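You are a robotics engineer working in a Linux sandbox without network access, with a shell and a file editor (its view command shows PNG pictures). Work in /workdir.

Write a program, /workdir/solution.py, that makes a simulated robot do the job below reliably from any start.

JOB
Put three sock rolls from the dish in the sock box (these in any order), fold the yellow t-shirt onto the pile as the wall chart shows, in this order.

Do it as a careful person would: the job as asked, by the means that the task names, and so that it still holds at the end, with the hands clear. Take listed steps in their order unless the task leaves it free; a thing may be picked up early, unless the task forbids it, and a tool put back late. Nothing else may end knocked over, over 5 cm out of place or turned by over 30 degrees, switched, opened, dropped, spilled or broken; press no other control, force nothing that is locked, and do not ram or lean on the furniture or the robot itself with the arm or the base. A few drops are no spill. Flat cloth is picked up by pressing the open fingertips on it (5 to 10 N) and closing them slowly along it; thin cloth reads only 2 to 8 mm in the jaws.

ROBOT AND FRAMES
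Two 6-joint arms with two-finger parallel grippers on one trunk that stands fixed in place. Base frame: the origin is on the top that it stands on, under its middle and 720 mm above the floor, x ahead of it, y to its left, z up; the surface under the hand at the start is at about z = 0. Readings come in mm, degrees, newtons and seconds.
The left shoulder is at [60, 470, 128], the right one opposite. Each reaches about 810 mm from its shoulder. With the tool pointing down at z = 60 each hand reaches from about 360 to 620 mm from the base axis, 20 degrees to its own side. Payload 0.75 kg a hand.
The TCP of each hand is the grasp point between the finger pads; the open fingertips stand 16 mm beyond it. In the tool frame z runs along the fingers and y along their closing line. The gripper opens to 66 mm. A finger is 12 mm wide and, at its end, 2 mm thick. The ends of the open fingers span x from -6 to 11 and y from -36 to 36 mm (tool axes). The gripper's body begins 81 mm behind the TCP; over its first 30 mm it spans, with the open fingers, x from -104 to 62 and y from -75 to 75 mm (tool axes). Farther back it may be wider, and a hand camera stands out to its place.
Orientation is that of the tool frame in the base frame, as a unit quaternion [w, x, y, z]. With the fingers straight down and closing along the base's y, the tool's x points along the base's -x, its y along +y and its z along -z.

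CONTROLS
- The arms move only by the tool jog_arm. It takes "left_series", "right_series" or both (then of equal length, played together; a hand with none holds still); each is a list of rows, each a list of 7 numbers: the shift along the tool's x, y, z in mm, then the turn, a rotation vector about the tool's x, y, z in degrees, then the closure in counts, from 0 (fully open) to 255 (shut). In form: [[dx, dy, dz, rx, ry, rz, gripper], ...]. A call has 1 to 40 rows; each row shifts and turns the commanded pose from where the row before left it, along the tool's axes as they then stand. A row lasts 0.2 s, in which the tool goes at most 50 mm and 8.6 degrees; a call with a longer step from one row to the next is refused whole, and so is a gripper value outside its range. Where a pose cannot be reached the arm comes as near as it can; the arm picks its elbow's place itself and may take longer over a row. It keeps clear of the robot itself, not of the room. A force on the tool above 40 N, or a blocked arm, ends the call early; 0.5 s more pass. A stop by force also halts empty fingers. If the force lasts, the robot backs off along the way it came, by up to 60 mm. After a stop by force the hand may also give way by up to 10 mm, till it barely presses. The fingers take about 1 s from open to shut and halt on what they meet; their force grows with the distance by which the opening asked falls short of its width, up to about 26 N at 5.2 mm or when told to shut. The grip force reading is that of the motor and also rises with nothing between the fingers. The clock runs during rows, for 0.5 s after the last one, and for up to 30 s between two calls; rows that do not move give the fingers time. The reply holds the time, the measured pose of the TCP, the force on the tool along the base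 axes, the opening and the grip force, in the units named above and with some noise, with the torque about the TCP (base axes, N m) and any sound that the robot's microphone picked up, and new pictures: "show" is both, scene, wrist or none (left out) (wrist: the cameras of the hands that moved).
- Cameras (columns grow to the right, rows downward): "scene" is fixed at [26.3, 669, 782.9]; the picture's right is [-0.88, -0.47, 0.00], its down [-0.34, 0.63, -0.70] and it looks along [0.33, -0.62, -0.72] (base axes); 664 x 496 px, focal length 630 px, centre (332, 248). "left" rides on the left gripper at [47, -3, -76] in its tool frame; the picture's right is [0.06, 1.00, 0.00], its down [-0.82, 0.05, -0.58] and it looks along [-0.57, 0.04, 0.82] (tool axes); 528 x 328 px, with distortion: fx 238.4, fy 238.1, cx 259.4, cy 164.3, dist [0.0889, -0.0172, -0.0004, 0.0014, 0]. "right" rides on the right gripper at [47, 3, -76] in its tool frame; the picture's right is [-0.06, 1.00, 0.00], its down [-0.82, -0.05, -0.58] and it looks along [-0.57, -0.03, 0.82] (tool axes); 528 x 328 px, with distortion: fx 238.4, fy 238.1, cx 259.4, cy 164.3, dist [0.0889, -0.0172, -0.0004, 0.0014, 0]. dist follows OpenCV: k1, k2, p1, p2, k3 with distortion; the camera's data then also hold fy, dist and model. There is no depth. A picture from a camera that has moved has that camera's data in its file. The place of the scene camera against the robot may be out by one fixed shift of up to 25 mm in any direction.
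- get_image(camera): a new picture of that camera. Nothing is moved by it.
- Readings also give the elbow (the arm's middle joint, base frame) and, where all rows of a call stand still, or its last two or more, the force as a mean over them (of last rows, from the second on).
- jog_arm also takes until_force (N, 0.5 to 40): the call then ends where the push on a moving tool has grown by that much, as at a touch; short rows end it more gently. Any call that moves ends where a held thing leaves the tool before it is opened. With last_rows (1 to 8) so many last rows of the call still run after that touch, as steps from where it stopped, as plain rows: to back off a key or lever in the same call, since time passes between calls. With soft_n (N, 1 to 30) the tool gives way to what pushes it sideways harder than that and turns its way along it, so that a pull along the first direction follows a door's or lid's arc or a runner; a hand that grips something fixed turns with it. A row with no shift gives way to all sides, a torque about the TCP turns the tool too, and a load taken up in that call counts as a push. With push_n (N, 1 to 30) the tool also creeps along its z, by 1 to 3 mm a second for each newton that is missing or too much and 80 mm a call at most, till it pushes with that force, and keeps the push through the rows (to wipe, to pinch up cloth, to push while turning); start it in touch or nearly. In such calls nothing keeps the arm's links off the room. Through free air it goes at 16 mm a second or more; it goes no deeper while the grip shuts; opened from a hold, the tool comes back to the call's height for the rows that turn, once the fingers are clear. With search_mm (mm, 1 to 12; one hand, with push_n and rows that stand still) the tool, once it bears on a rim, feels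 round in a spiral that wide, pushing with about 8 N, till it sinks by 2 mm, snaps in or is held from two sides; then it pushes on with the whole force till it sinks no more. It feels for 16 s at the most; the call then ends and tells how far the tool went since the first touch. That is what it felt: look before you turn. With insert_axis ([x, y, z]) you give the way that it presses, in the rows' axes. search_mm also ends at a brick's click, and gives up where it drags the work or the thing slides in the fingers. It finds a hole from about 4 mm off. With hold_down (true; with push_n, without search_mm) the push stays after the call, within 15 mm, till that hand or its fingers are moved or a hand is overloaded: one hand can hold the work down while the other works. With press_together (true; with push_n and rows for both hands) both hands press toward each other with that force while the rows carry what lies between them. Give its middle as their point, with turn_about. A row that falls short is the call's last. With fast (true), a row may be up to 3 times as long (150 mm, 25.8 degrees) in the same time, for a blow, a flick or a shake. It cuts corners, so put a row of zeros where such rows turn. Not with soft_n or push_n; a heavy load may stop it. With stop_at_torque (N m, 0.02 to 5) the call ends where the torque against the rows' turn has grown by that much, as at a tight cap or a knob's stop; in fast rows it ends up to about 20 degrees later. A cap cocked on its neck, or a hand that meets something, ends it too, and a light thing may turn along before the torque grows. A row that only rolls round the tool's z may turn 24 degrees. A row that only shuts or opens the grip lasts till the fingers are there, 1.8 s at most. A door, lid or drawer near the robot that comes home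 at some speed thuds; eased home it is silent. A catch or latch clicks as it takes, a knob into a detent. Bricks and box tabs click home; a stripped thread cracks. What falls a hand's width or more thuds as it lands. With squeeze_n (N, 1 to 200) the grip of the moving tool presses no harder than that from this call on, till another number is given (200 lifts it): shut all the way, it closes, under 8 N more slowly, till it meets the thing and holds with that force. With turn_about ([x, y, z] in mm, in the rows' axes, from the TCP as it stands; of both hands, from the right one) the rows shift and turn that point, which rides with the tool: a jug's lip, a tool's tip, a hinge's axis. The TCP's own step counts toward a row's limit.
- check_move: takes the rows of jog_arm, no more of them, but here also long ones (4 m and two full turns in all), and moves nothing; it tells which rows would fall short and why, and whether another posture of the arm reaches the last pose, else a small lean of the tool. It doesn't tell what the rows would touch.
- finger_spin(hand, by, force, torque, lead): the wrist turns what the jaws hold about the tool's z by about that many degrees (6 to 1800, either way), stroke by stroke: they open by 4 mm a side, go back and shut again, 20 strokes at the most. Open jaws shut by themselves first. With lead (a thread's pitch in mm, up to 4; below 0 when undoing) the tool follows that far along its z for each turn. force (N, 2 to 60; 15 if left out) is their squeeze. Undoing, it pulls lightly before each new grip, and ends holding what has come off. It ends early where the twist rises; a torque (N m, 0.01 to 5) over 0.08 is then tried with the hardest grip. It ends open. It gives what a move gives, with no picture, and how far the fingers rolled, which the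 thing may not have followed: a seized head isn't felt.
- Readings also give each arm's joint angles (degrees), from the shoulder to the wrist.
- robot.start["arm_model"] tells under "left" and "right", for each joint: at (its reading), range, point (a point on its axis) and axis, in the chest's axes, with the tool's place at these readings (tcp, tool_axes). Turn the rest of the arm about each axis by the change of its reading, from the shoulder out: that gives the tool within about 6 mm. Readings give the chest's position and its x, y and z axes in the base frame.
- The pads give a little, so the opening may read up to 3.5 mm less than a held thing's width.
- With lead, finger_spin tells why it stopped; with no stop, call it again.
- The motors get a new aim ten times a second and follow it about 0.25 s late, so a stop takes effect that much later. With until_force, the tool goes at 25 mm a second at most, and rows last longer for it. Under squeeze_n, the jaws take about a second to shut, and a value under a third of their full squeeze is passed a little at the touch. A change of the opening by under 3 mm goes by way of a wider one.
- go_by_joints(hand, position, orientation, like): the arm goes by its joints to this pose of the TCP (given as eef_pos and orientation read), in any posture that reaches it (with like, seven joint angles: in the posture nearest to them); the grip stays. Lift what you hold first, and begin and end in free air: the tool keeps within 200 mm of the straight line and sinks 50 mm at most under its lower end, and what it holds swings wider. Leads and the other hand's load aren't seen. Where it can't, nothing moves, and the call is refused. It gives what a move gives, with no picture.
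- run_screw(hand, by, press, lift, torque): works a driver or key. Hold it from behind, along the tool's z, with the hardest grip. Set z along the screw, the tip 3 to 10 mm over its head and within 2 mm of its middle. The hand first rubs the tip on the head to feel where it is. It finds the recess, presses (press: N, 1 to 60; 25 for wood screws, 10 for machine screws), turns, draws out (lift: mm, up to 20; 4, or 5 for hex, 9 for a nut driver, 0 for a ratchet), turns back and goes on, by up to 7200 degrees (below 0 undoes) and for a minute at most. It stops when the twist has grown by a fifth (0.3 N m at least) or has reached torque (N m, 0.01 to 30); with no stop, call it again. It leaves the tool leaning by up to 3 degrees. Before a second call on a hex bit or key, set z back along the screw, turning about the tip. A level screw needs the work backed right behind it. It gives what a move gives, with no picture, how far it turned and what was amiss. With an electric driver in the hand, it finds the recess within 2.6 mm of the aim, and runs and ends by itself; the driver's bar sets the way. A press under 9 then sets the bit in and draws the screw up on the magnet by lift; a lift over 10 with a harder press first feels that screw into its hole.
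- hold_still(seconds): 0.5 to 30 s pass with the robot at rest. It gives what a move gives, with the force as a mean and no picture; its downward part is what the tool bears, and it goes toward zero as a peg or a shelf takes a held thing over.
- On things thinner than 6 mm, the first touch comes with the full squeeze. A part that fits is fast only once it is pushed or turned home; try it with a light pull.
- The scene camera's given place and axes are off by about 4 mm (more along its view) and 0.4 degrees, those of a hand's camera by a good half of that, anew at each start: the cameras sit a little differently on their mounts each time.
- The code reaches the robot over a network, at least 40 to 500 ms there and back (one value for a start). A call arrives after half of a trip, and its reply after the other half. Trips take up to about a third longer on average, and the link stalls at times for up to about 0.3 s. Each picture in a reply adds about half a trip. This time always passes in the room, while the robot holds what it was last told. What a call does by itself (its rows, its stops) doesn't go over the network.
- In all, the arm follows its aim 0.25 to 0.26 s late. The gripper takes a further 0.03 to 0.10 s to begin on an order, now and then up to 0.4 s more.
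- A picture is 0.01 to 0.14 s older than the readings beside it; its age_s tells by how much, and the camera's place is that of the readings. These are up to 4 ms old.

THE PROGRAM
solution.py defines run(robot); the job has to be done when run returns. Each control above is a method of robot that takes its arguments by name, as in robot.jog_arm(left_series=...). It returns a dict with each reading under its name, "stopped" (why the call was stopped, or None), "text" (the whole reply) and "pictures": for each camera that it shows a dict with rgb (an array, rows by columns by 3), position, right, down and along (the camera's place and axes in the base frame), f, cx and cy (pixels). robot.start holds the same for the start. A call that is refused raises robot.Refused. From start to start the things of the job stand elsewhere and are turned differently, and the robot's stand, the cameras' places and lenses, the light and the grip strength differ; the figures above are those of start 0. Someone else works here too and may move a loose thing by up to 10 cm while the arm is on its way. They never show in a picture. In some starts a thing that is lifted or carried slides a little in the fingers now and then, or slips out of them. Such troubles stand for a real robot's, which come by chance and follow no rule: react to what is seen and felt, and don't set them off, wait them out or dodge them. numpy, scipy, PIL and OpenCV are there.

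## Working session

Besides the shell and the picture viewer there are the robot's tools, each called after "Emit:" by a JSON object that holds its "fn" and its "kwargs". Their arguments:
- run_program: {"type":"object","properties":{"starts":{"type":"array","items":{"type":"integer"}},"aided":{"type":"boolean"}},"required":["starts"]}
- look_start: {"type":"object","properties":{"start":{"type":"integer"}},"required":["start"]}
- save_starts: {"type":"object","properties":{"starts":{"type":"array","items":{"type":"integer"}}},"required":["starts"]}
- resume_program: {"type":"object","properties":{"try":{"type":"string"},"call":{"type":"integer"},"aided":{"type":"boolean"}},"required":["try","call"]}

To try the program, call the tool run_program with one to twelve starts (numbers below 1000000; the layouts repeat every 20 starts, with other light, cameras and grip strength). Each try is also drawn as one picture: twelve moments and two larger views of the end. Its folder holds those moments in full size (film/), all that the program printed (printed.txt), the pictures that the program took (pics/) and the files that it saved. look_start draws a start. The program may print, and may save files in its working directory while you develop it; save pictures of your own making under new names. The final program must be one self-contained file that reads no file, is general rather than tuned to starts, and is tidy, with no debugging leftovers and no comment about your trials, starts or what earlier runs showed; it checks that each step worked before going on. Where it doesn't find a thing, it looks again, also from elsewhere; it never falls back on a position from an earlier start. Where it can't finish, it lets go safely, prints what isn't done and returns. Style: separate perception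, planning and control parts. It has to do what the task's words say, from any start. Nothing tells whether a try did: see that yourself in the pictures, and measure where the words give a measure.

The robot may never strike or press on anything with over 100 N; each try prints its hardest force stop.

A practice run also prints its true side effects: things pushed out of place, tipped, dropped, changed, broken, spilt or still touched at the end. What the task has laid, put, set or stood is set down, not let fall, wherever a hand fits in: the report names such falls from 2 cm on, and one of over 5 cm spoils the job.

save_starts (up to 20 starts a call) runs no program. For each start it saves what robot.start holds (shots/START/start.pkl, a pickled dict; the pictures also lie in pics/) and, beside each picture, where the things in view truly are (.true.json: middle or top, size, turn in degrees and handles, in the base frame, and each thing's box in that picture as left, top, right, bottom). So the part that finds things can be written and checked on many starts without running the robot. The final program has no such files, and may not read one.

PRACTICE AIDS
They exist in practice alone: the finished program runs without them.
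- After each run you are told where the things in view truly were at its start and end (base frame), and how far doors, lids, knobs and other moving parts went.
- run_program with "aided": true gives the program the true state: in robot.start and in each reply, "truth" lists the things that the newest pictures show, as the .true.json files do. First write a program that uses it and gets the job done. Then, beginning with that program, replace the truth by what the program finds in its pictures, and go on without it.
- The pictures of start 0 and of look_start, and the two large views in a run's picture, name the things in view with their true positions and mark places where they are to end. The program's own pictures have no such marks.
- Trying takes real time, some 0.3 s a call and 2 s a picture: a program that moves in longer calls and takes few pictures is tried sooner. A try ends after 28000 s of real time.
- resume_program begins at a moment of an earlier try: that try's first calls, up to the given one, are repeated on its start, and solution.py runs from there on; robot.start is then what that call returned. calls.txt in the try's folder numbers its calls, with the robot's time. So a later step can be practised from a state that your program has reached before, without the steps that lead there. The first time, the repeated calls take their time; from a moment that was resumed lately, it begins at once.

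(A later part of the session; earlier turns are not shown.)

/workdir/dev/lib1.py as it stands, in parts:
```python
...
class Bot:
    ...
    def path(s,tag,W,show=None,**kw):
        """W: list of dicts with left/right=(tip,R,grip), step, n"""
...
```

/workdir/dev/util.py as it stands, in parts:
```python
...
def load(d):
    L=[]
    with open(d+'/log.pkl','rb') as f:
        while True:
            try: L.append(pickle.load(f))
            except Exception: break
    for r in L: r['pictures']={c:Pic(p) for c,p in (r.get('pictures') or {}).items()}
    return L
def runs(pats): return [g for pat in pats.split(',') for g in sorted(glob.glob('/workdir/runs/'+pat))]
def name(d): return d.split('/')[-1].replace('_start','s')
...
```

```bash
cd /workdir && cut -c1-230 runs/008_start40/log.txt | sed -n '28,150p'
```

```text
27  img  
28  r12 t37.8 real45  | l [205 227 621] e[-1  1  0] F[ -4   0 -11] w66.0 | r [ 206 -226  621] e[0 0 1] F[ -3   0 -10] w66.0
29  img  
30  img  
calib 5495 [-0.6 -0.3  0.1  1.2  0.4 -2.3  0.1 -0.1 -0.1  1.1 -2.1 -1.5] [-1.3  0.4 -0.6  3.1  1.7 -2.8 -0.3 -0.  -0.  -1.1 -0.2  1.2]
[23.9 38.4]
[23.8 39.7]
31 look r8 t45.5 real61  | l [412 256 438] e[1 0 1] F[0 0 3] w66.0 | r [ 199 -229  622] e[-1 -1  1] F[-1  0 -6] w66.0
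32 look img  
socks [(array([463.1, 396.2]), 164), (array([451.8, 325.6]), 170), (array([440.2, 254.7]), 177)] (array([282.9, 292.9,   0. ]), np.float64(92.03886762922792), (np.float64(216.80321128736838), np.float64(124.3602894062947)))
33 pick r22 t51.5 real66  | l [413 255 436] e[2 0 0] F[-1  0  1] w66.0 | r [172 -78 347] e[-2  1 -3] F[-1 -5 -3] w66.0
34 pick.approach r20 t56.4 real70  | l [442 254 103] e[ 2 -1  3] F[0 0 3] w66.0 | r [172 -78 346] e[-2  1 -4] F[ 0 -4 -3] w66.0
35 pick img  
sock [441.3 255.4   0. ] 177.52179120762258
36 pick r6 t59.0 real73  | l [441 255  12] e[ 0 -1  1] F[-2  2  1] w58.4 | r [172 -78 346] e[-2  1 -4] F[-1 -3 -2] w66.0
37 pick r6 t61.1 real75  | l [441 255  11] e[ 0 -1  0] F[-2  1  1] w31.5 | r [172 -78 346] e[-2  1 -4] F[ 0 -1  1] w66.0
38 pick r4 t62.8 real77  | l [443 256  99] e[ 2  0 -1] F[-1  0 -3] w29.7 | r [172 -78 346] e[-2  1 -5] F[0 0 0] w66.0
39 put img  
watch (array([287. , 297.2,   0. ]), np.float64(92.263342722669), (np.float64(202.92139427686337), np.float64(122.34827460589501)))
40 put r7 t65.5 real82  | l [286 237  97] e[ 1  0 -3] F[ 4 -4 -2] w29.7 | r [172 -78 345] e[-2  1 -5] F[0 0 0] w66.0
41 put img  
42 put img  
watch (array([286.4, 296.5,   0. ]), np.float64(91.25772982563774), (np.float64(202.2521841522508), np.float64(119.92476051635418)))
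43 put r6 t68.9 real88  | l [285 239  11] e[0 2 0] F[ 1 -1  2] w29.7 | r [172 -78 345] e[-2  2 -5] F[-1 -3 -2] w66.0
44 put.let_go r6 t71.0 real92  | l [283 241  80] e[-2  3 -1] F[-1  0 -4] w43.9 | r [172 -78 345] e[-2  2 -5] F[ 0 -2 -3] w66.0
45 look r21 t76.1 real96  | l [409 258 434] e[-1  2 -2] F[-7  1 -9] w66.0 | r [172 -78 345] e[-2  2 -6] F[ 0 -1  0] w66.0
46 look img  
socks [(array([462.5, 396. ]), 163), (array([451.2, 325.6]), 171), (array([282.4, 237.2]), -178)] (array([282.3, 293.1,   0. ]), np.float64(92.0155208944227), (np.float64(216.8142295896585), np.float64(124.2901341833483)))
47 pick r1 t77.8 real98  | l [410 257 434] e[-1  2 -2] F[-5  2 -6] w66.0 | r [172 -77 345] e[-2  2 -6] F[1 1 1] w66.0
48 pick.approach r21 t82.9 real102  | l [452 326 101] e[0 0 1] F[1 0 3] w66.0 | r [172 -77 344] e[-2  2 -6] F[0 0 1] w66.0
49 pick img  
sock [452.4 326.2   0. ] 171.0623651592473
50 pick r6 t85.6 real106  | l [452 327  12] e[0 1 1] F[1 0 3] w58.2 | r [172 -77 344] e[-2  2 -7] F[0 0 0] w66.0
51 pick r6 t87.6 real108  | l [452 328  11] e[0 1 0] F[-1  0  3] w31.7 | r [172 -77 344] e[-2  2 -7] F[0 0 0] w66.0
52 pick r4 t89.3 real110  | l [452 327  98] e[ 0  1 -2] F[ 0 -1 -4] w29.7 | r [172 -77 343] e[-2  2 -7] F[0 0 0] w66.0
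53 put img  
watch (array([286.2, 297.5,   0. ]), np.float64(92.34066719336647), (np.float64(202.83060845178096), np.float64(121.27160663389404)))
54 put r7 t92.1 real114  | l [283 296 100] e[1 3 0] F[ 5 -3  0] w29.7 | r [172 -77 343] e[-2  2 -7] F[ 0 -1  0] w66.0
55 put img  
56 put img  
watch (array([286.3, 295.6,   0. ]), np.float64(91.98796622508786), (np.float64(199.37541981776425), np.float64(120.97557293190876)))
57 put r6 t95.3 real119  | l [284 291  13] e[ 2 -2  2] F[ 2 -1  4] w29.7 | r [172 -77 343] e[-2  2 -7] F[ 0 -1  0] w66.0
58 put.let_go r6 t97.4 real122  | l [283 293  80] e[ 1  0 -1] F[ 0  0 -4] w43.2 | r [172 -77 343] e[-2  2 -7] F[0 0 0] w66.0
59 look r21 t102.5 real126  | l [411 256 436] e[0 1 0] F[-8  1 -8] w63.7 | r [172 -77 343] e[-2  2 -7] F[ 0 -2  0] w66.0
60 look img  
socks [(array([462.6, 396.4]), 163), (array([279.8, 290.1]), -179), (array([282.4, 237.4]), -177)] (array([282.5, 293. ,   0. ]), np.float64(92.04985440404545), (np.float64(216.57239687120813), np.float64(124.38663384518004)))
61 pick r1 t104.2 real129  | l [411 256 437] e[0 1 0] F[-5  2 -7] w63.7 | r [172 -77 343] e[-2  2 -7] F[-1 -8 -7] w66.0
62 pick.approach r22 t109.5 real133  | l [462 397 103] e[-1  1  3] F[1 1 3] w63.7 | r [172 -77 344] e[-2  2 -7] F[-1 -4 -4] w66.0
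63 pick img  
sock [463.7 397.    0. ] 164.7797271056578
64 pick r6 t112.2 real136  | l [464 398  14] e[0 1 3] F[1 0 2] w57.7 | r [172 -77 344] e[-2  2 -7] F[-1 -4 -4] w66.0
65 pick r6 t114.3 real138  | l [463 398  11] e[-1  1  0] F[-4  1  1] w31.5 | r [172 -76 344] e[-2  3 -6] F[ 0 -3 -3] w66.0
66 pick r4 t116.0 real140  | l [463 398 100] e[0 1 0] F[ 0  0 -4] w29.4 | r [172 -76 344] e[-2  3 -6] F[ 0 -2 -2] w66.0
67 put img  
watch (array([285.9, 297.2,   0. ]), np.float64(92.33253640818077), (np.float64(203.2839741145101), np.float64(120.44675698058808)))
68 put r8 t119.0 real144  | l [281 346 102] e[ 0 -2  2] F[ 5 -2  0] w29.4 | r [172 -76 344] e[-2  3 -6] F[-1 -2 -4] w66.0
69 put img  
70 put img  
watch (array([286.4, 296.1,   0. ]), np.float64(92.38020344882955), (np.float64(201.0367251253469), np.float64(121.41047873922582)))
71 put r6 t122.1 real149  | l [282 347  12] e[ 1 -1  1] F[0 0 4] w29.4 | r [172 -76 344] e[-2  3 -6] F[-1 -3 -1] w66.0
72 put.let_go r6 t124.2 real151  | l [281 348  83] e[0 0 2] F[ 1  0 -3] w43.7 | r [172 -76 344] e[-2  3 -7] F[ 0 -1 -2] w66.0
73 look r21 t129.3 real156  | l [410 256 438] e[0 0 2] F[-6  3 -8] w65.5 | r [172 -76 344] e[-2  3 -7] F[ 0 -2 -1] w66.0
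74 look img  
socks [(array([279.6, 345.8]), -178), (array([280.1, 290.3]), -179), (array([282.4, 237.5]), -177)] (array([282.7, 293. ,   0. ]), np.float64(92.03209087539386), (np.float64(216.3702319653587), np.float64(123.98030614563508)))
SOCKS True
75 snap socks  
    truth [[209, -55, 1], [281, -47, 1], [337, -149, 1], [233, 26, 1], [372, -73, 5]] top 111.0 c [288.0, -51.0, 32.0]
76 find_pile r29 t137.2 real164  | l [411 256 439] e[0 0 2] F[-3  1 -4] w65.5 | r [ 420 -395  435] e[-1 -1 -1] F[6 1 8] w66.0
77 find_pile img  
pile (array([ 375.6, -460.8,    0. ]), np.float64(-11.61294396622418), (np.float64(217.37984812105475), np.float64(181.3115785224543)))
78 find_pile r4 t139.6 real167  | l [411 256 439] e[0 0 2] F[-2  0 -3] w65.5 | r [ 426 -427  335] e[-1  0 -2] F[5 0 4] w66.0
79 find_pile img  
pile (array([ 375.6, -460.4,    0. ]), np.float64(-11.769528978414428), (np.float64(215.6293504427896), np.float64(181.07569276311114)))
middle -62.33365387548437
80 spread.look r11 t143.4 real171  | l [207 226 623] e[0 1 3] F[ 0  0 -6] w65.5 | r [ 203 -227  623] e[-3 -1  3] F[-1  1  0] w66.0
81 spread.look img  
82 spread.look img  
83 snap look  
    truth [[209, -55, 1], [281, -47, 1], [337, -149, 1], [233, 26, 1], [372, -73, 5]] top 111.0 c [288.0, -51.0, 32.0]
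hems []
84 take.approach r30 t152.1 real182  | l [230  26 127] e[-1  2 -3] F[-2  6 -1] w65.5 | r [ 328 -144  129] e[ 2 -1 -1] F[-3 -5 -2] w66.0
85 spread.take img  
86 spread.take img  
pinch left moved [0.2 0.1 0. ] Pinch(edge=array([231.3,  24.3,   0. ]), outward=array([0.9, 0.4, 0. ]), depth=20, gap=40, pitch=20) [-69.  20.   0.]
pinch right moved [0.2 0.1 0. ] Pinch(edge=array([ 326.5, -142.5,    0. ]), outward=array([-0.8,  0.6,  0. ]), depth=20, gap=40, pitch=20) [50.9 20.   0. ]
87 take.pinch r9 t155.9 real197  | l [234  19   4] e[ 2 -3  8] F[-1  0 13] w40.0 | r [ 330 -140    5] e[5 2 9] F[-1  0 15] w39.8
88 take.pinch r11 t159.0 real232  | l [238  20   4] e[ 5 -3  8] F[ 3 -3 15] w6.2 | r [ 331 -140    4] e[6 2 8] F[ 0 -3 13] w3.9
89 spread.take img  
90 spread.take img  
91 spread.take r1 t161.6 real263  | l [231  27   9] e[ 0  3 -3] F[ 1 -2 -3] w5.1 | r [ 327 -143    9] e[ 1  0 -3] F[-1  0 -4] w3.7
92 spread.hang_and_lay r13 t165.2 real298  | l [278  35 483] e[-2  0 -7] F[-6  5 -9] w4.8 | r [ 277 -159  486] e[-3  1 -4] F[-4 -2 -8] w3.7
93 spread.hang_and_lay r3 t166.8 real312  | l [280  53 483] e[ 0  0 -7] F[ 5 -6  7] w4.8 | r [ 278 -175  485] e[-2  2 -5] F[4 4 5] w3.7
94 spread.hang_and_lay r3 t168.3 real327  | l [280  71 483] e[ 0  0 -7] F[ 4 -6  7] w4.8 | r [ 278 -193  485] e[-2  2 -5] F[4 4 5] w3.7
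95 spread.hang_and_lay r3 t169.8 real340  | l [280  87 484] e[ 0 -1 -6] F[ 4 -6  6] w4.8 | r [ 279 -210  484] e[-1  2 -6] F[3 3 2] w3.7
96 spread.hang_and_lay r3 t171.2 real359  | l [280 105 485] e[ 0 -1 -5] F[ 4 -5  5] w4.8 | r [ 278 -229  487] e[-2  1 -3] F[4 3 6] w3.7
97 spread.hang_and_lay r3 t172.8 real375  | l [280 122 486] e[ 0 -1 -4] F[ 4 -5  6] w4.8 | r [ 278 -246  487] e[-2  2 -3] F[4 3 5] w3.7
98 spread.hang_and_lay r3 t174.2 real392  | l [278 138 485] e[-2 -2 -5] F[ 4 -5  5] w4.8 | r [ 279 -264  487] e[-1  2 -3] F[4 3 5] w3.7
99 spread.hang_and_lay r3 t175.7 real410  | l [279 154 484] e[-1 -4 -6] F[ 4 -8  5] w4.8 | r [ 277 -279  489] e[-3  3 -1] F[3 6 3] w3.7
100 spread.hang_and_lay r3 t177.1 real431  | l [280 169 486] e[ 0 -6 -4] F[  4 -12   6] w4.1 | r [ 274 -296  491] e[-6  4  1] F[3 9 3] w3.7
101 spread.hang_and_lay r3 t178.6 real447  | l [279 183 486] e[-1 -9 -4] F[  4 -17   6] w3.7 | r [ 272 -312  492] e[-8  5  2] F[ 0 15 -2] w3.7
102 spread.hang_and_lay r26 t184.8 real503  | l [559 171  17] e[ -6 -10   3] F[-9  0  0] w3.7 | r [ 561 -295   18] e[-4 10  4] F[-7  4  0] w3.7
103 hang_and_lay.let_go r7 t187.1 real522  | l [587 184  83] e[ 0  4 -1] F[-1  0 -3] w21.9 | r [ 587 -308   85] e[ 0 -3  1] F[ 0  0 -3] w22.3
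104 spread.look r27 t193.4 real532  | l [211 224 622] e[ 4 -2  2] F[ 3 -1  6] w63.9 | r [ 204 -223  621] e[-3  2  0] F[1 1 1] w66.0
105 spread.look img  
106 spread.look img  
107 snap look  
    truth [[353, 121, 2], [283, -188, 12], [572, -309, 10], [604, 100, 10], [487, -105, 2]] top 31.0 c [501.0, -83.0, 7.0]
hems [(np.float64(4.6), array([ 427.1, -219.5,    0. ]), 77), (np.float64(2.5), array([311.6, -32.8,   0. ]), -12), (np.float64(4.6), array([ 427.3, -219.5,    0. ]), 77)]
body [310.8 -33.5   0. ] -12.8 30.8 128.0 99072.0
body [ 424.9 -219.9    0. ] 77.2 25.0 112.3 99072.0
body [ 425.  -219.9    0. ] 77.2 25.0 112.3 99072.0
108 take.approach r33 t202.8 real544  | l [352  99  71] e[-1  3  1] F[-5  5  0] w63.9 | r [ 294 -170   70] e[ 0 -2  0] F[0 1 4] w66.0
109 spread.take img  
110 spread.take img  
pinch left moved [-1.   4.4  0. ] Pinch(edge=array([344.6, 102.5,   0. ]), outward=array([-1. ,  0.2, -0. ]), depth=26, gap=36, pitch=15) [-102.5   15.     0. ]
pinch right moved [-1.   0.6  0. ] Pinch(edge=array([ 284.5, -166. ,    0. ]), outward=array([-1. ,  0.2, -0. ]), depth=26, gap=36, pitch=15) [77.5 15.   0. ]
111 take.pinch r7 t206.3 real554  | l [355  97   4] e[ 2 -2  8] F[ 0  0 10] w36.1 | r [ 296 -166    4] e[4 1 8] F[ 0  0 13] w36.3
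112 take.pinch r11 t209.6 real575  | l [357  98   4] e[ 4 -1  8] F[ 0  2 11] w3.2 | r [ 299 -165    4] e[7 1 8] F[ 1 -2 16] w2.8
113 spread.take img  
114 spread.take img  
115 spread.take r1 t211.9 real590  | l [353 104  10] e[ 0  3 -2] F[ 1 -2 -4] w2.8 | r [ 294 -169   11] e[ 2 -2 -1] F[ 0  0 -5] w2.8
116 spread.hang_and_lay r13 t215.8 real615  | l [321  82 486] e[-2  4 -4] F[-6  4 -9] w2.5 | r [ 318 -202  488] e[-6  0 -2] F[-5  0 -8] w2.8
117 spread.hang_and_lay r24 t221.5 real647  | l [564  79  12] e[-1  1 -2] F[-10   6   1] w2.5 | r [ 562 -202   19] e[-3  0  5] F[-9 -3  0] w2.5
```

```bash
cd /workdir && python3 dev/show.py '008_start4[0-5]' 8 0.6 'top:snap look' 
```

```text
21
```

View /workdir/tmp/m.png

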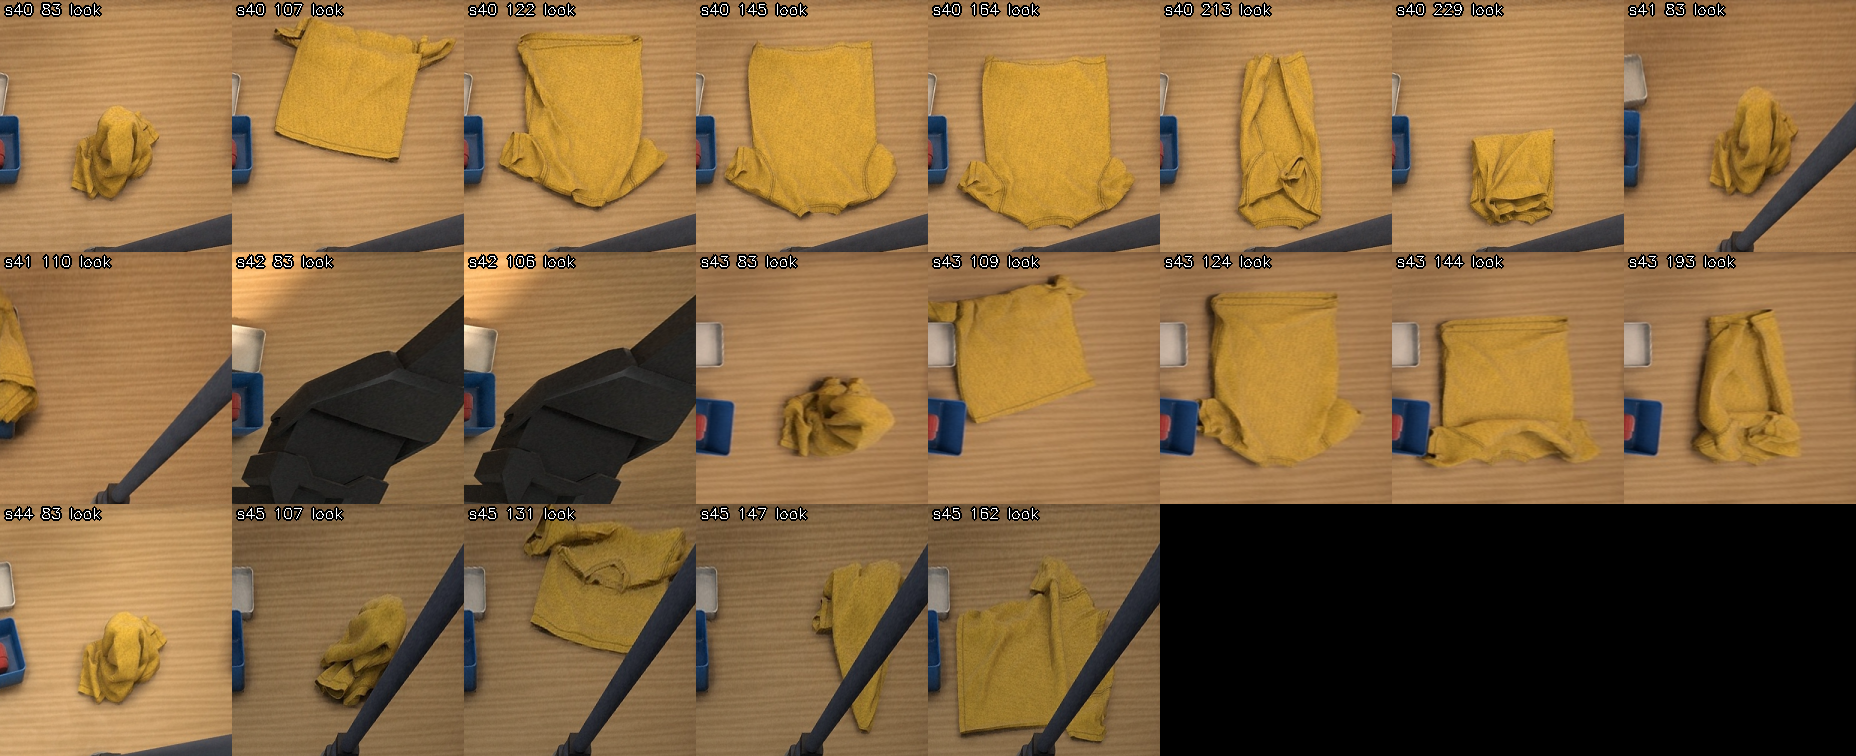

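```bash
cd /workdir && python3 dev/show.py '008_start4[6-9],008_start5*' 8 0.58 'top:snap look' 
```

```text
37
```

View /workdir/tmp/m.png

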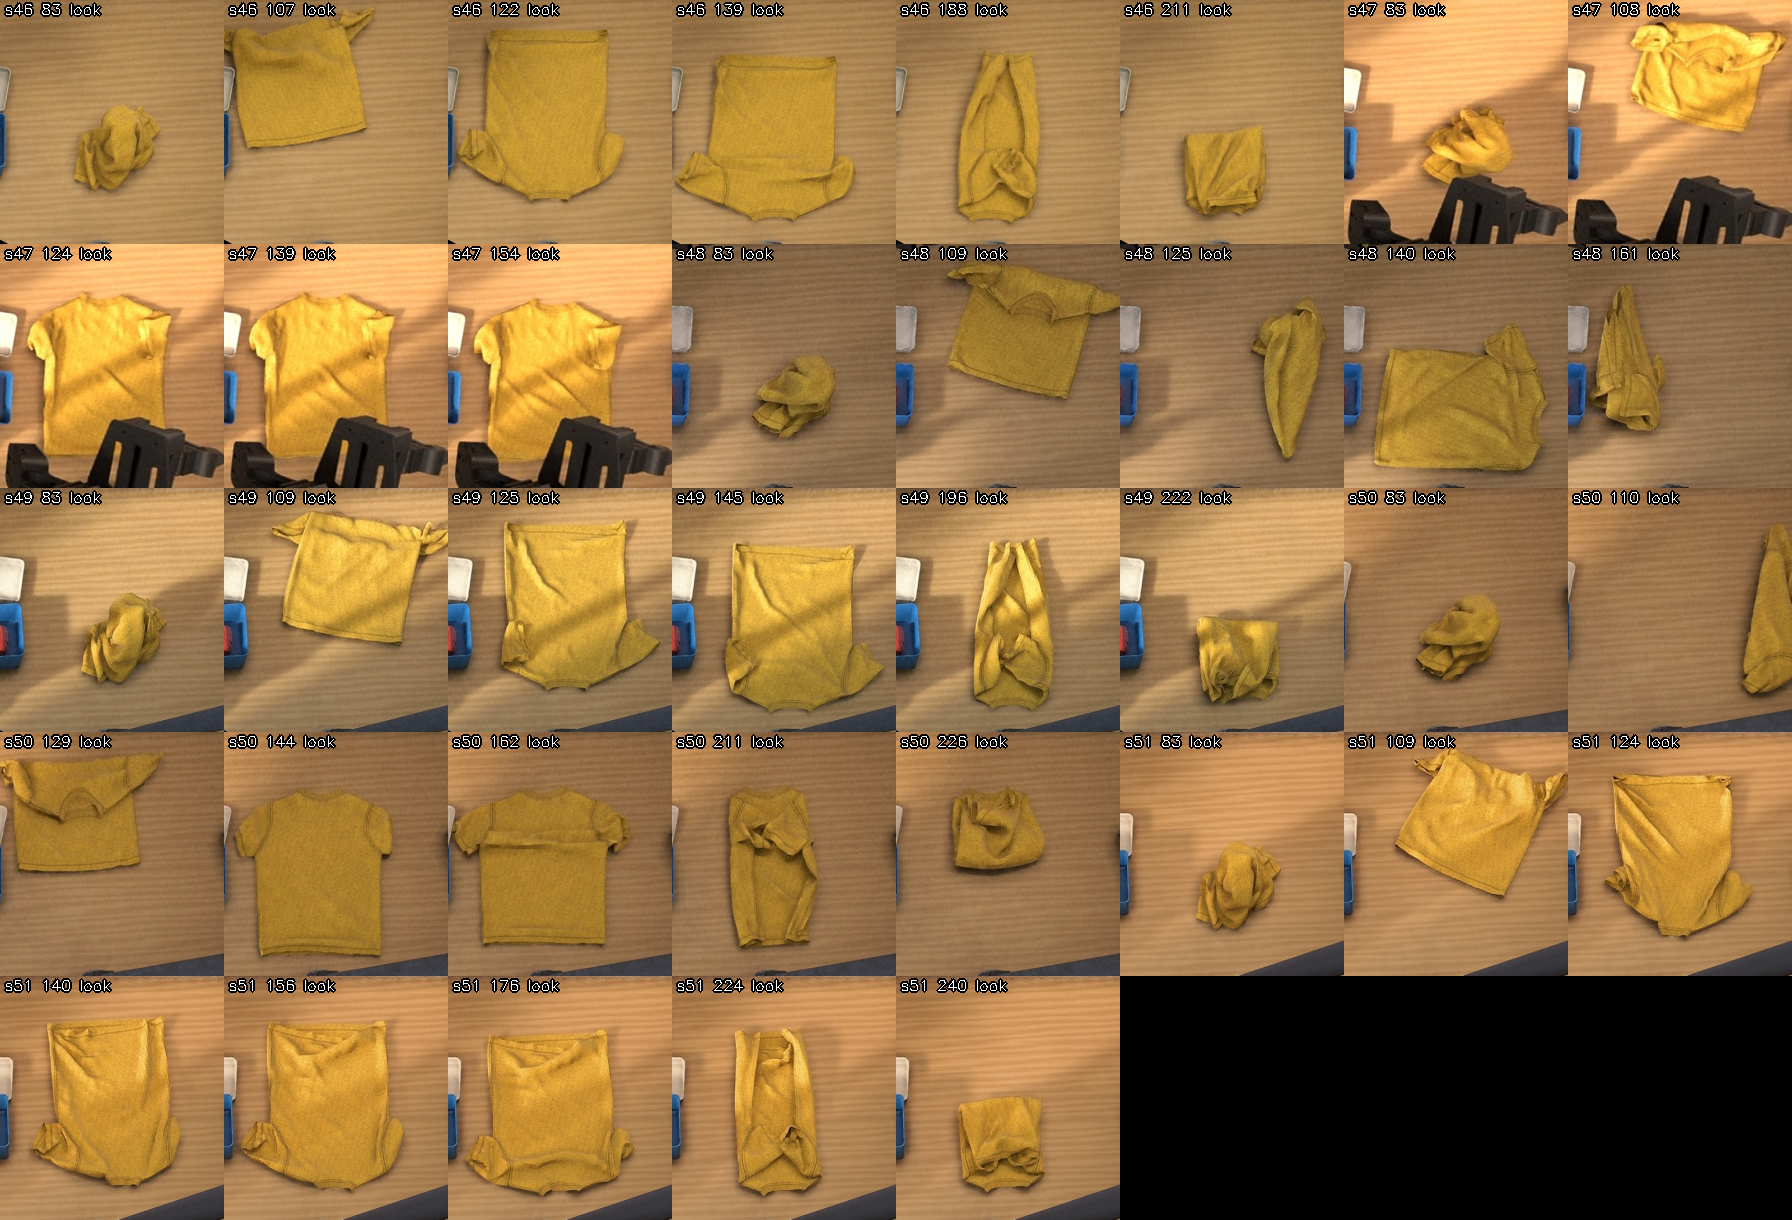

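```bash
cd /workdir && cat > dev/widths.py <<'E'
import sys; sys.path.insert(0,'/workdir/dev')
from util import *
for d in runs(sys.argv[1]):
    L=load(d); print('==',name(d)); cur={'left':[], 'right':[]}
    for r in L:
        if 'aim' not in r or 'img' in r['tag'] or 'snap' in r['tag']: continue
        out=[]
        for h in cur:
            if r['aim'][h][2]==0: cur[h].append((r['n'],r['tag'],r[h+'_width'],'!' if r.get('stopped') else ''))
            elif cur[h]:
                c=cur[h]; ws=[]
                for x in c:
                    if not ws or abs(x[2]-ws[-1][0])>.35 or x[3]: ws.append(x[2:])
                if c[0][2]<20: out.append(f"{h[0]} {c[0][0]}-{c[-1][0]} {c[-1][1].split('.')[-1][:8]} "+' '.join(f"{w}{s}" for w,s in ws))
                cur[h]=[]
        if out: print('  ',' | '.join(out))
E
python3 dev/widths.py '008_*'
```

```text
== 008s40
   l 88-102 hang_and 6.2 5.1 4.1 3.7 | r 88-102 hang_and 3.9
   l 112-117 hang_and 3.2 2.8 | r 112-117 hang_and 2.8
   l 129-132 take 0.0
   l 136-140 hang_and 2.1 | r 129-140 hang_and 3.9 3.0
   l 152-158 sleeves 3.0 | r 152-158 sleeves 4.1 3.7
   l 168-171 edge_arc 3.5 2.8
   l 179-182 edge_arc 2.5
   r 190-193 edge_arc 3.9 3.0
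   r 202-205 edge_arc 3.5 3.0
   l 219-223 hem_up 3.0 2.5 | r 219-223 hem_up 2.8
   r 235-244 carry 2.8
== 008s41
   l 88-105 hang_and 4.2 3.8 3.5! | r 88-105 hang_and 4.5 3.5 0.0!
== 008s42
   l 88-101 hang_and 4.3 | r 88-101 hang_and 4.3 2.6
== 008s43
   l 88-104 hang_and 5.2 4.8 3.6 3.2 | r 88-104 hang_and 3.4
   l 114-119 hang_and 2.9 | r 114-119 hang_and 3.5
   l 131-139 sleeves 3.6 | r 131-139 sleeves 3.1
   l 148-151 edge_arc 5.9 2.0
   l 160-163 edge_arc 2.7
   r 171-174 edge_arc 5.7 2.1
   r 182-185 edge_arc 4.9 2.2
== 008s44
== 008s45
   l 112-126 hang_and 2.6 | r 112-126 hang_and 3.7 3.3 2.9
   l 136-142 hang_and 2.9 1.1 0.0! | r 136-142 hang_and 2.6 2.2 2.2!
   l 152-157 hang_and 2.4 | r 152-157 hang_and 2.2
   r 167-170 take 0.2
   r 174-176 take 0.0
   r 180-182 take 0.0
== 008s46
   l 88-102 hang_and 3.8 | r 88-102 hang_and 4.5 3.8
   l 112-117 hang_and 4.5 3.2 | r 112-117 hang_and 3.2
   l 129-133 sleeves 3.5 2.9 | r 129-133 sleeves 2.9
   l 143-146 edge_arc 4.5 3.5
   l 154-157 edge_arc 3.2
   r 165-168 edge_arc 3.5
   r 177-180 edge_arc 2.9
   r 194-197 take 2.9 0.3
   l 194-205 hem_up 3.2 | r 202-205 hem_up 4.2 1.9
   r 217-226 carry 2.2
== 008s47
   l 89-103 hang_and 3.4 | r 89-103 hang_and 4.8 4.2 3.4
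   l 114-119 hang_and 2.5 | r 114-119 hang_and 2.5
   l 129-134 hang_and 3.4 | r 129-134 hang_and 3.9 2.2
   l 144-149 hang_and 3.4 | r 144-149 hang_and 7.6 2.2
   l 159-164 hang_and 3.6 | r 159-164 hang_and 6.2 4.2
== 008s48
   l 88-104 hang_and 2.9 | r 88-104 hang_and 2.6
   l 114-120 hang_and 1.9 1.0 1.0! | r 114-120 hang_and 2.9 2.2 2.2!
   l 130-135 hang_and 3.8 3.2 | r 130-135 hang_and 3.2
   r 145-148 take 0.0
   l 145-156 hang_and 3.2 2.2 | r 152-156 hang_and 0.6 1.0
   l 166-171 hang_and 1.9 | r 166-171 hang_and 3.2
== 008s49
   l 89-104 hang_and 3.6 3.0 | r 89-104 hang_and 3.6
   l 115-120 hang_and 3.1 | r 115-120 hang_and 2.7
   l 132-140 sleeves 2.4 | r 132-140 sleeves 4.0
   l 150-153 edge_arc 3.3 2.8
   l 162-165 edge_arc 3.1
   r 173-176 edge_arc 3.1 2.7
   r 185-188 edge_arc 7.0 5.3
   r 203-207 take 0.2 0.0!
   l 203-216 hem_up 3.5 3.3! | r 213-216 hem_up 2.8 2.4
   r 228-237 carry 3.7
== 008s50
   l 88-105 hang_and 5.0 4.3 0.0! | r 88-105 hang_and 5.2 4.7 2.5 2.5!
   l 117-124 hang_and 4.5 | r 117-124 hang_and 5.6 5.0 2.9
   l 134-139 hang_and 2.3 | r 134-139 hang_and 3.6 3.2
   l 152-156 sleeves 3.1 2.7 | r 152-156 sleeves 3.4 2.9
   l 167-170 edge_arc 4.9 2.2
   l 178-181 edge_arc 3.8 2.2
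   r 189-192 edge_arc 3.2 2.0
   r 200-203 edge_arc 3.2
   l 216-220 hem_up 3.6 2.2 | r 216-220 hem_up 2.5
   r 232-234 take 0.0
   r 239-241 take 0.0
   r 245-254 carry 2.2
== 008s51
   l 88-104 hang_and 4.2 3.8 3.4 | r 88-104 hang_and 3.6
   l 114-119 hang_and 2.1 | r 114-119 hang_and 2.1
   l 130-135 hang_and 2.1 | r 130-135 hang_and 3.8
   l 146-151 hang_and 1.9 | r 146-151 hang_and 2.1
   l 163-171 sleeves 2.1 | r 163-171 sleeves 5.9 1.9
   l 180-183 edge_arc 1.9
   l 191-194 edge_arc 2.9 2.5
   r 202-205 edge_arc 3.4 2.7
   r 213-216 edge_arc 4.2 2.7
   l 230-234 hem_up 2.7 | r 230-234 hem_up 2.9 2.1
   r 246-255 carry 2.7
```

```bash
cd /workdir && python3 dev/show.py '008_start40,008_start46,008_start49,008_start50,008_start51' 6 0.6 'crop:snap look:-1:' 'crop:snap hang' 'cropp:snap (over|mid|down|end)' 
```

```text
30
```

View /workdir/tmp/m.png

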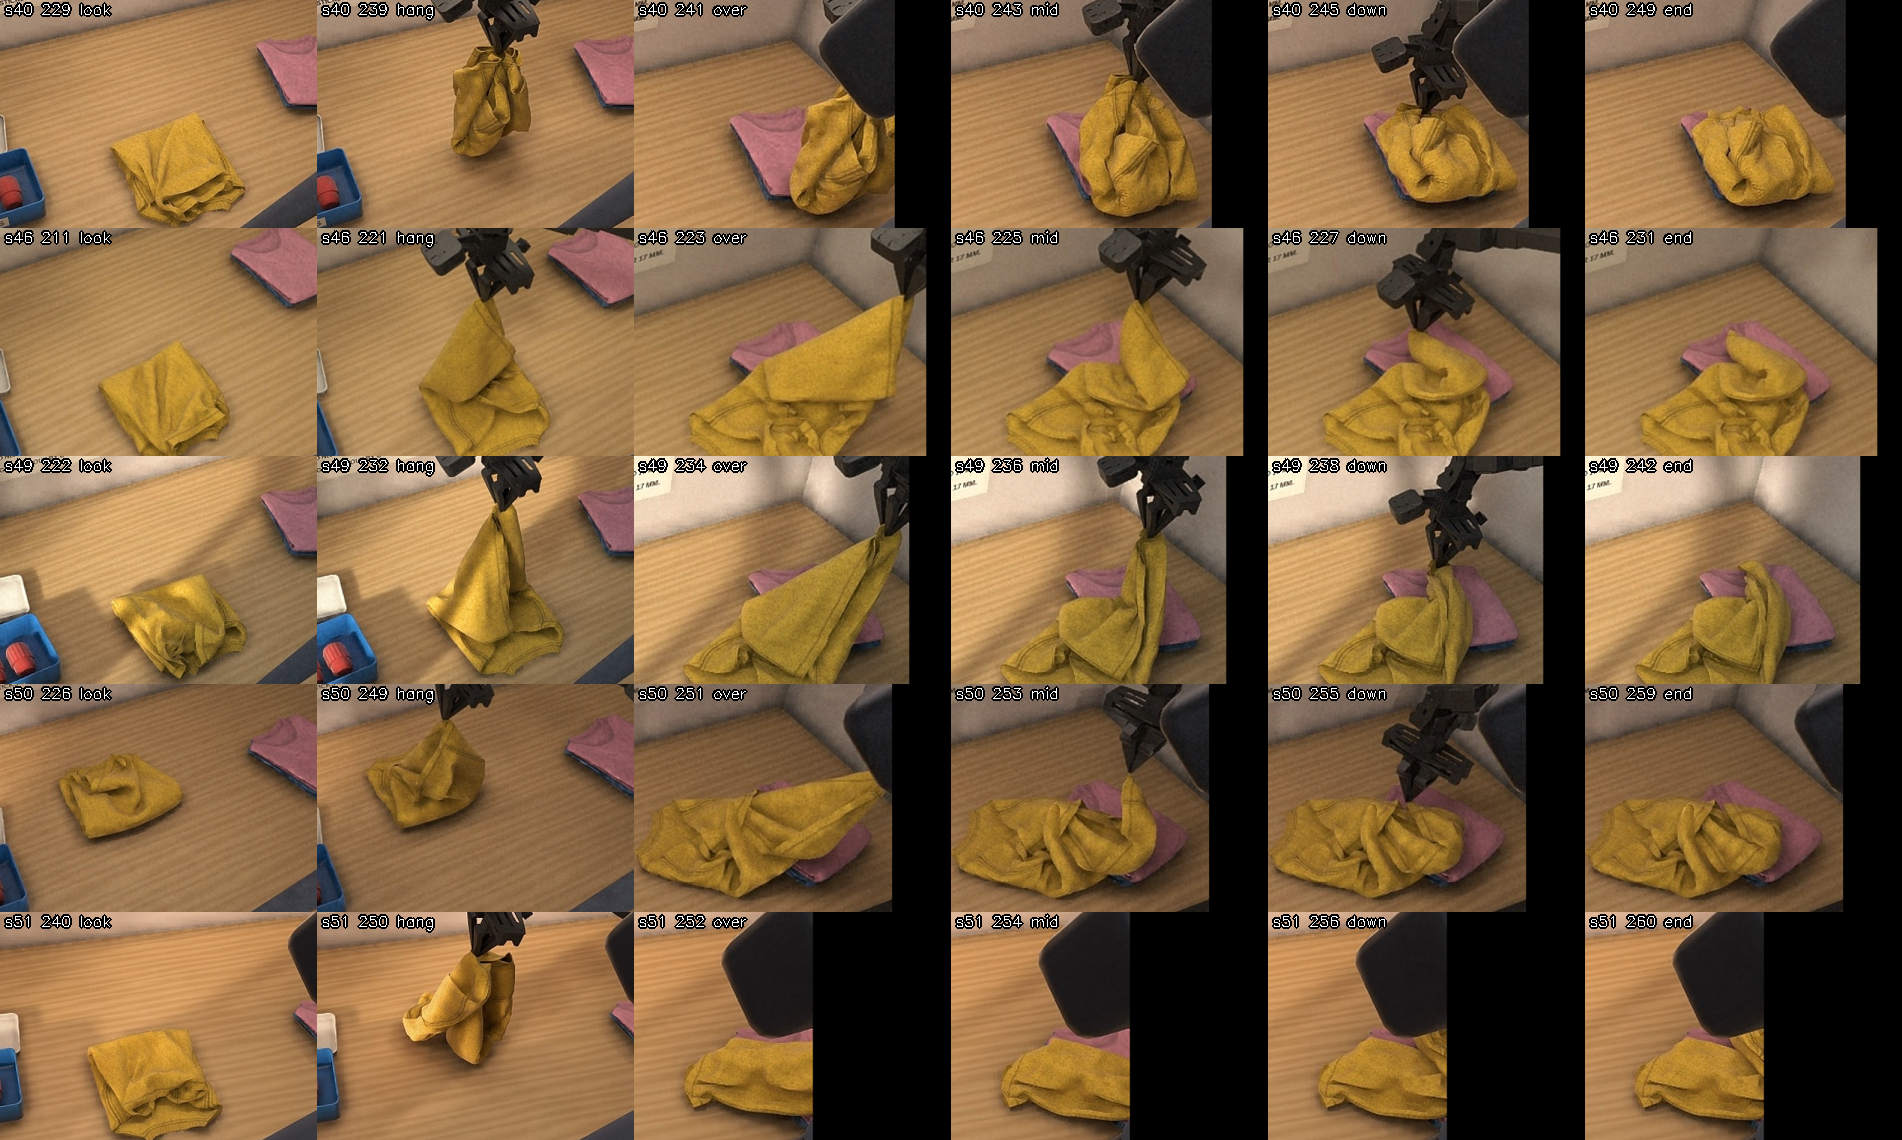

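```bash
cd /workdir && ls runs && python3 dev/show.py '008_start46,008_start50' 5 0.72 'crop:snap (folded|released|hem)' 'crop:snap look:-1:' && grep -h -A1 'snap look' runs/008_start46/log.txt runs/008_start50/log.txt runs/008_start40/log.txt | grep truth
```

```text
002_start4
002_start5
003_start1
003_start13
003_start2
003_start3
003_start6
003_start8
004_start1
004_start2
004_start3
004_start7
005_start2
006_start2
007_start20
007_start21
007_start22
007_start23
007_start24
007_start25
007_start26
007_start27
007_start28
007_start29
007_start30
007_start31
008_start40
008_start41
008_start42
008_start43
008_start44
008_start45
008_start46
008_start47
008_start48
008_start49
008_start50
008_start51
20
    truth [[209, -55, 1], [281, -47, 1], [337, -149, 1], [233, 26, 1], [372, -73, 5]] top 111.0 c [288.0, -51.0, 32.0]
    truth [[299, 171, 2], [343, -125, 9], [636, -128, 14], [579, 236, 13], [485, 37, 2]] top 44.0 c [500.0, 62.0, 9.0]
    truth [[575, 125, 5], [582, -160, 18], [303, -178, 8], [277, 197, 8], [168, -23, 3]] top 31.0 c [366.0, -11.0, 5.0]
    truth [[512, 112, 5], [516, -171, 18], [232, -216, 6], [207, 218, 3], [121, -27, 3]] top 37.0 c [306.0, -19.0, 5.0]
    truth [[504, -24, 26], [512, -42, 15], [232, -16, 18], [207, -52, 7], [117, -11, 3]] top 37.0 c [310.0, -25.0, 9.0]
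    truth [[148, -31, 13], [149, -54, 12], [248, -26, 12], [229, -62, 8], [136, -23, 2]] top 46.0 c [240.0, -25.0, 14.0]
    truth [[361, -65, 1], [289, -73, 1], [233, 29, 1], [337, -146, 1], [198, -47, 5]] top 111.0 c [282.0, -69.0, 32.0]
    truth [[303, -333, 3], [253, -329, 1], [167, -257, 3], [566, -305, 2], [322, -358, 24]] top 44.0 c [327.0, -295.0, 18.0]
    truth [[341, -134, 6], [320, 184, 2], [572, 201, 12], [603, -170, 8], [458, 24, 6]] top 37.0 c [502.0, 36.0, 7.0]
    truth [[100, -171, 10], [99, 135, 2], [412, 167, 7], [391, -190, 1], [521, -17, 2]] top 31.0 c [327.0, -13.0, 5.0]
    truth [[129, -172, 11], [130, 140, 2], [429, 217, 5], [415, -225, 15], [524, -15, 2]] top 30.0 c [344.0, -15.0, 5.0]
    truth [[134, -81, 16], [134, 8, 18], [427, -12, 21], [407, 0, 28], [527, -10, 2]] top 41.0 c [340.0, -23.0, 10.0]
    truth [[521, -52, 24], [506, 24, 8], [425, -13, 14], [409, -1, 16], [522, -9, 2]] top 60.0 c [409.0, -19.0, 17.0]
    truth [[209, -55, 1], [281, -47, 1], [337, -149, 1], [233, 26, 1], [372, -73, 5]] top 111.0 c [288.0, -51.0, 32.0]
    truth [[353, 121, 2], [283, -188, 12], [572, -309, 10], [604, 100, 10], [487, -105, 2]] top 31.0 c [501.0, -83.0, 7.0]
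    truth [[566, 84, 20], [588, -207, 13], [280, -261, 7], [273, 123, 18], [170, -79, 6]] top 32.0 c [370.0, -69.0, 6.0]
    truth [[566, 86, 2], [576, -212, 11], [245, -257, 6], [240, 142, 16], [154, -75, 2]] top 35.0 c [346.0, -68.0, 6.0]
    truth [[533, 85, 11], [540, -214, 14], [222, -270, 6], [221, 139, 17], [123, -81, 2]] top 32.0 c [313.0, -72.0, 5.0]
    truth [[524, -47, 28], [526, -64, 18], [218, -74, 28], [225, -83, 5], [122, -72, 2]] top 41.0 c [318.0, -69.0, 9.0]
    truth [[127, -53, 4], [169, -110, 7], [230, -74, 20], [239, -84, 4], [135, -71, 2]] top 46.0 c [245.0, -72.0, 14.0]
```

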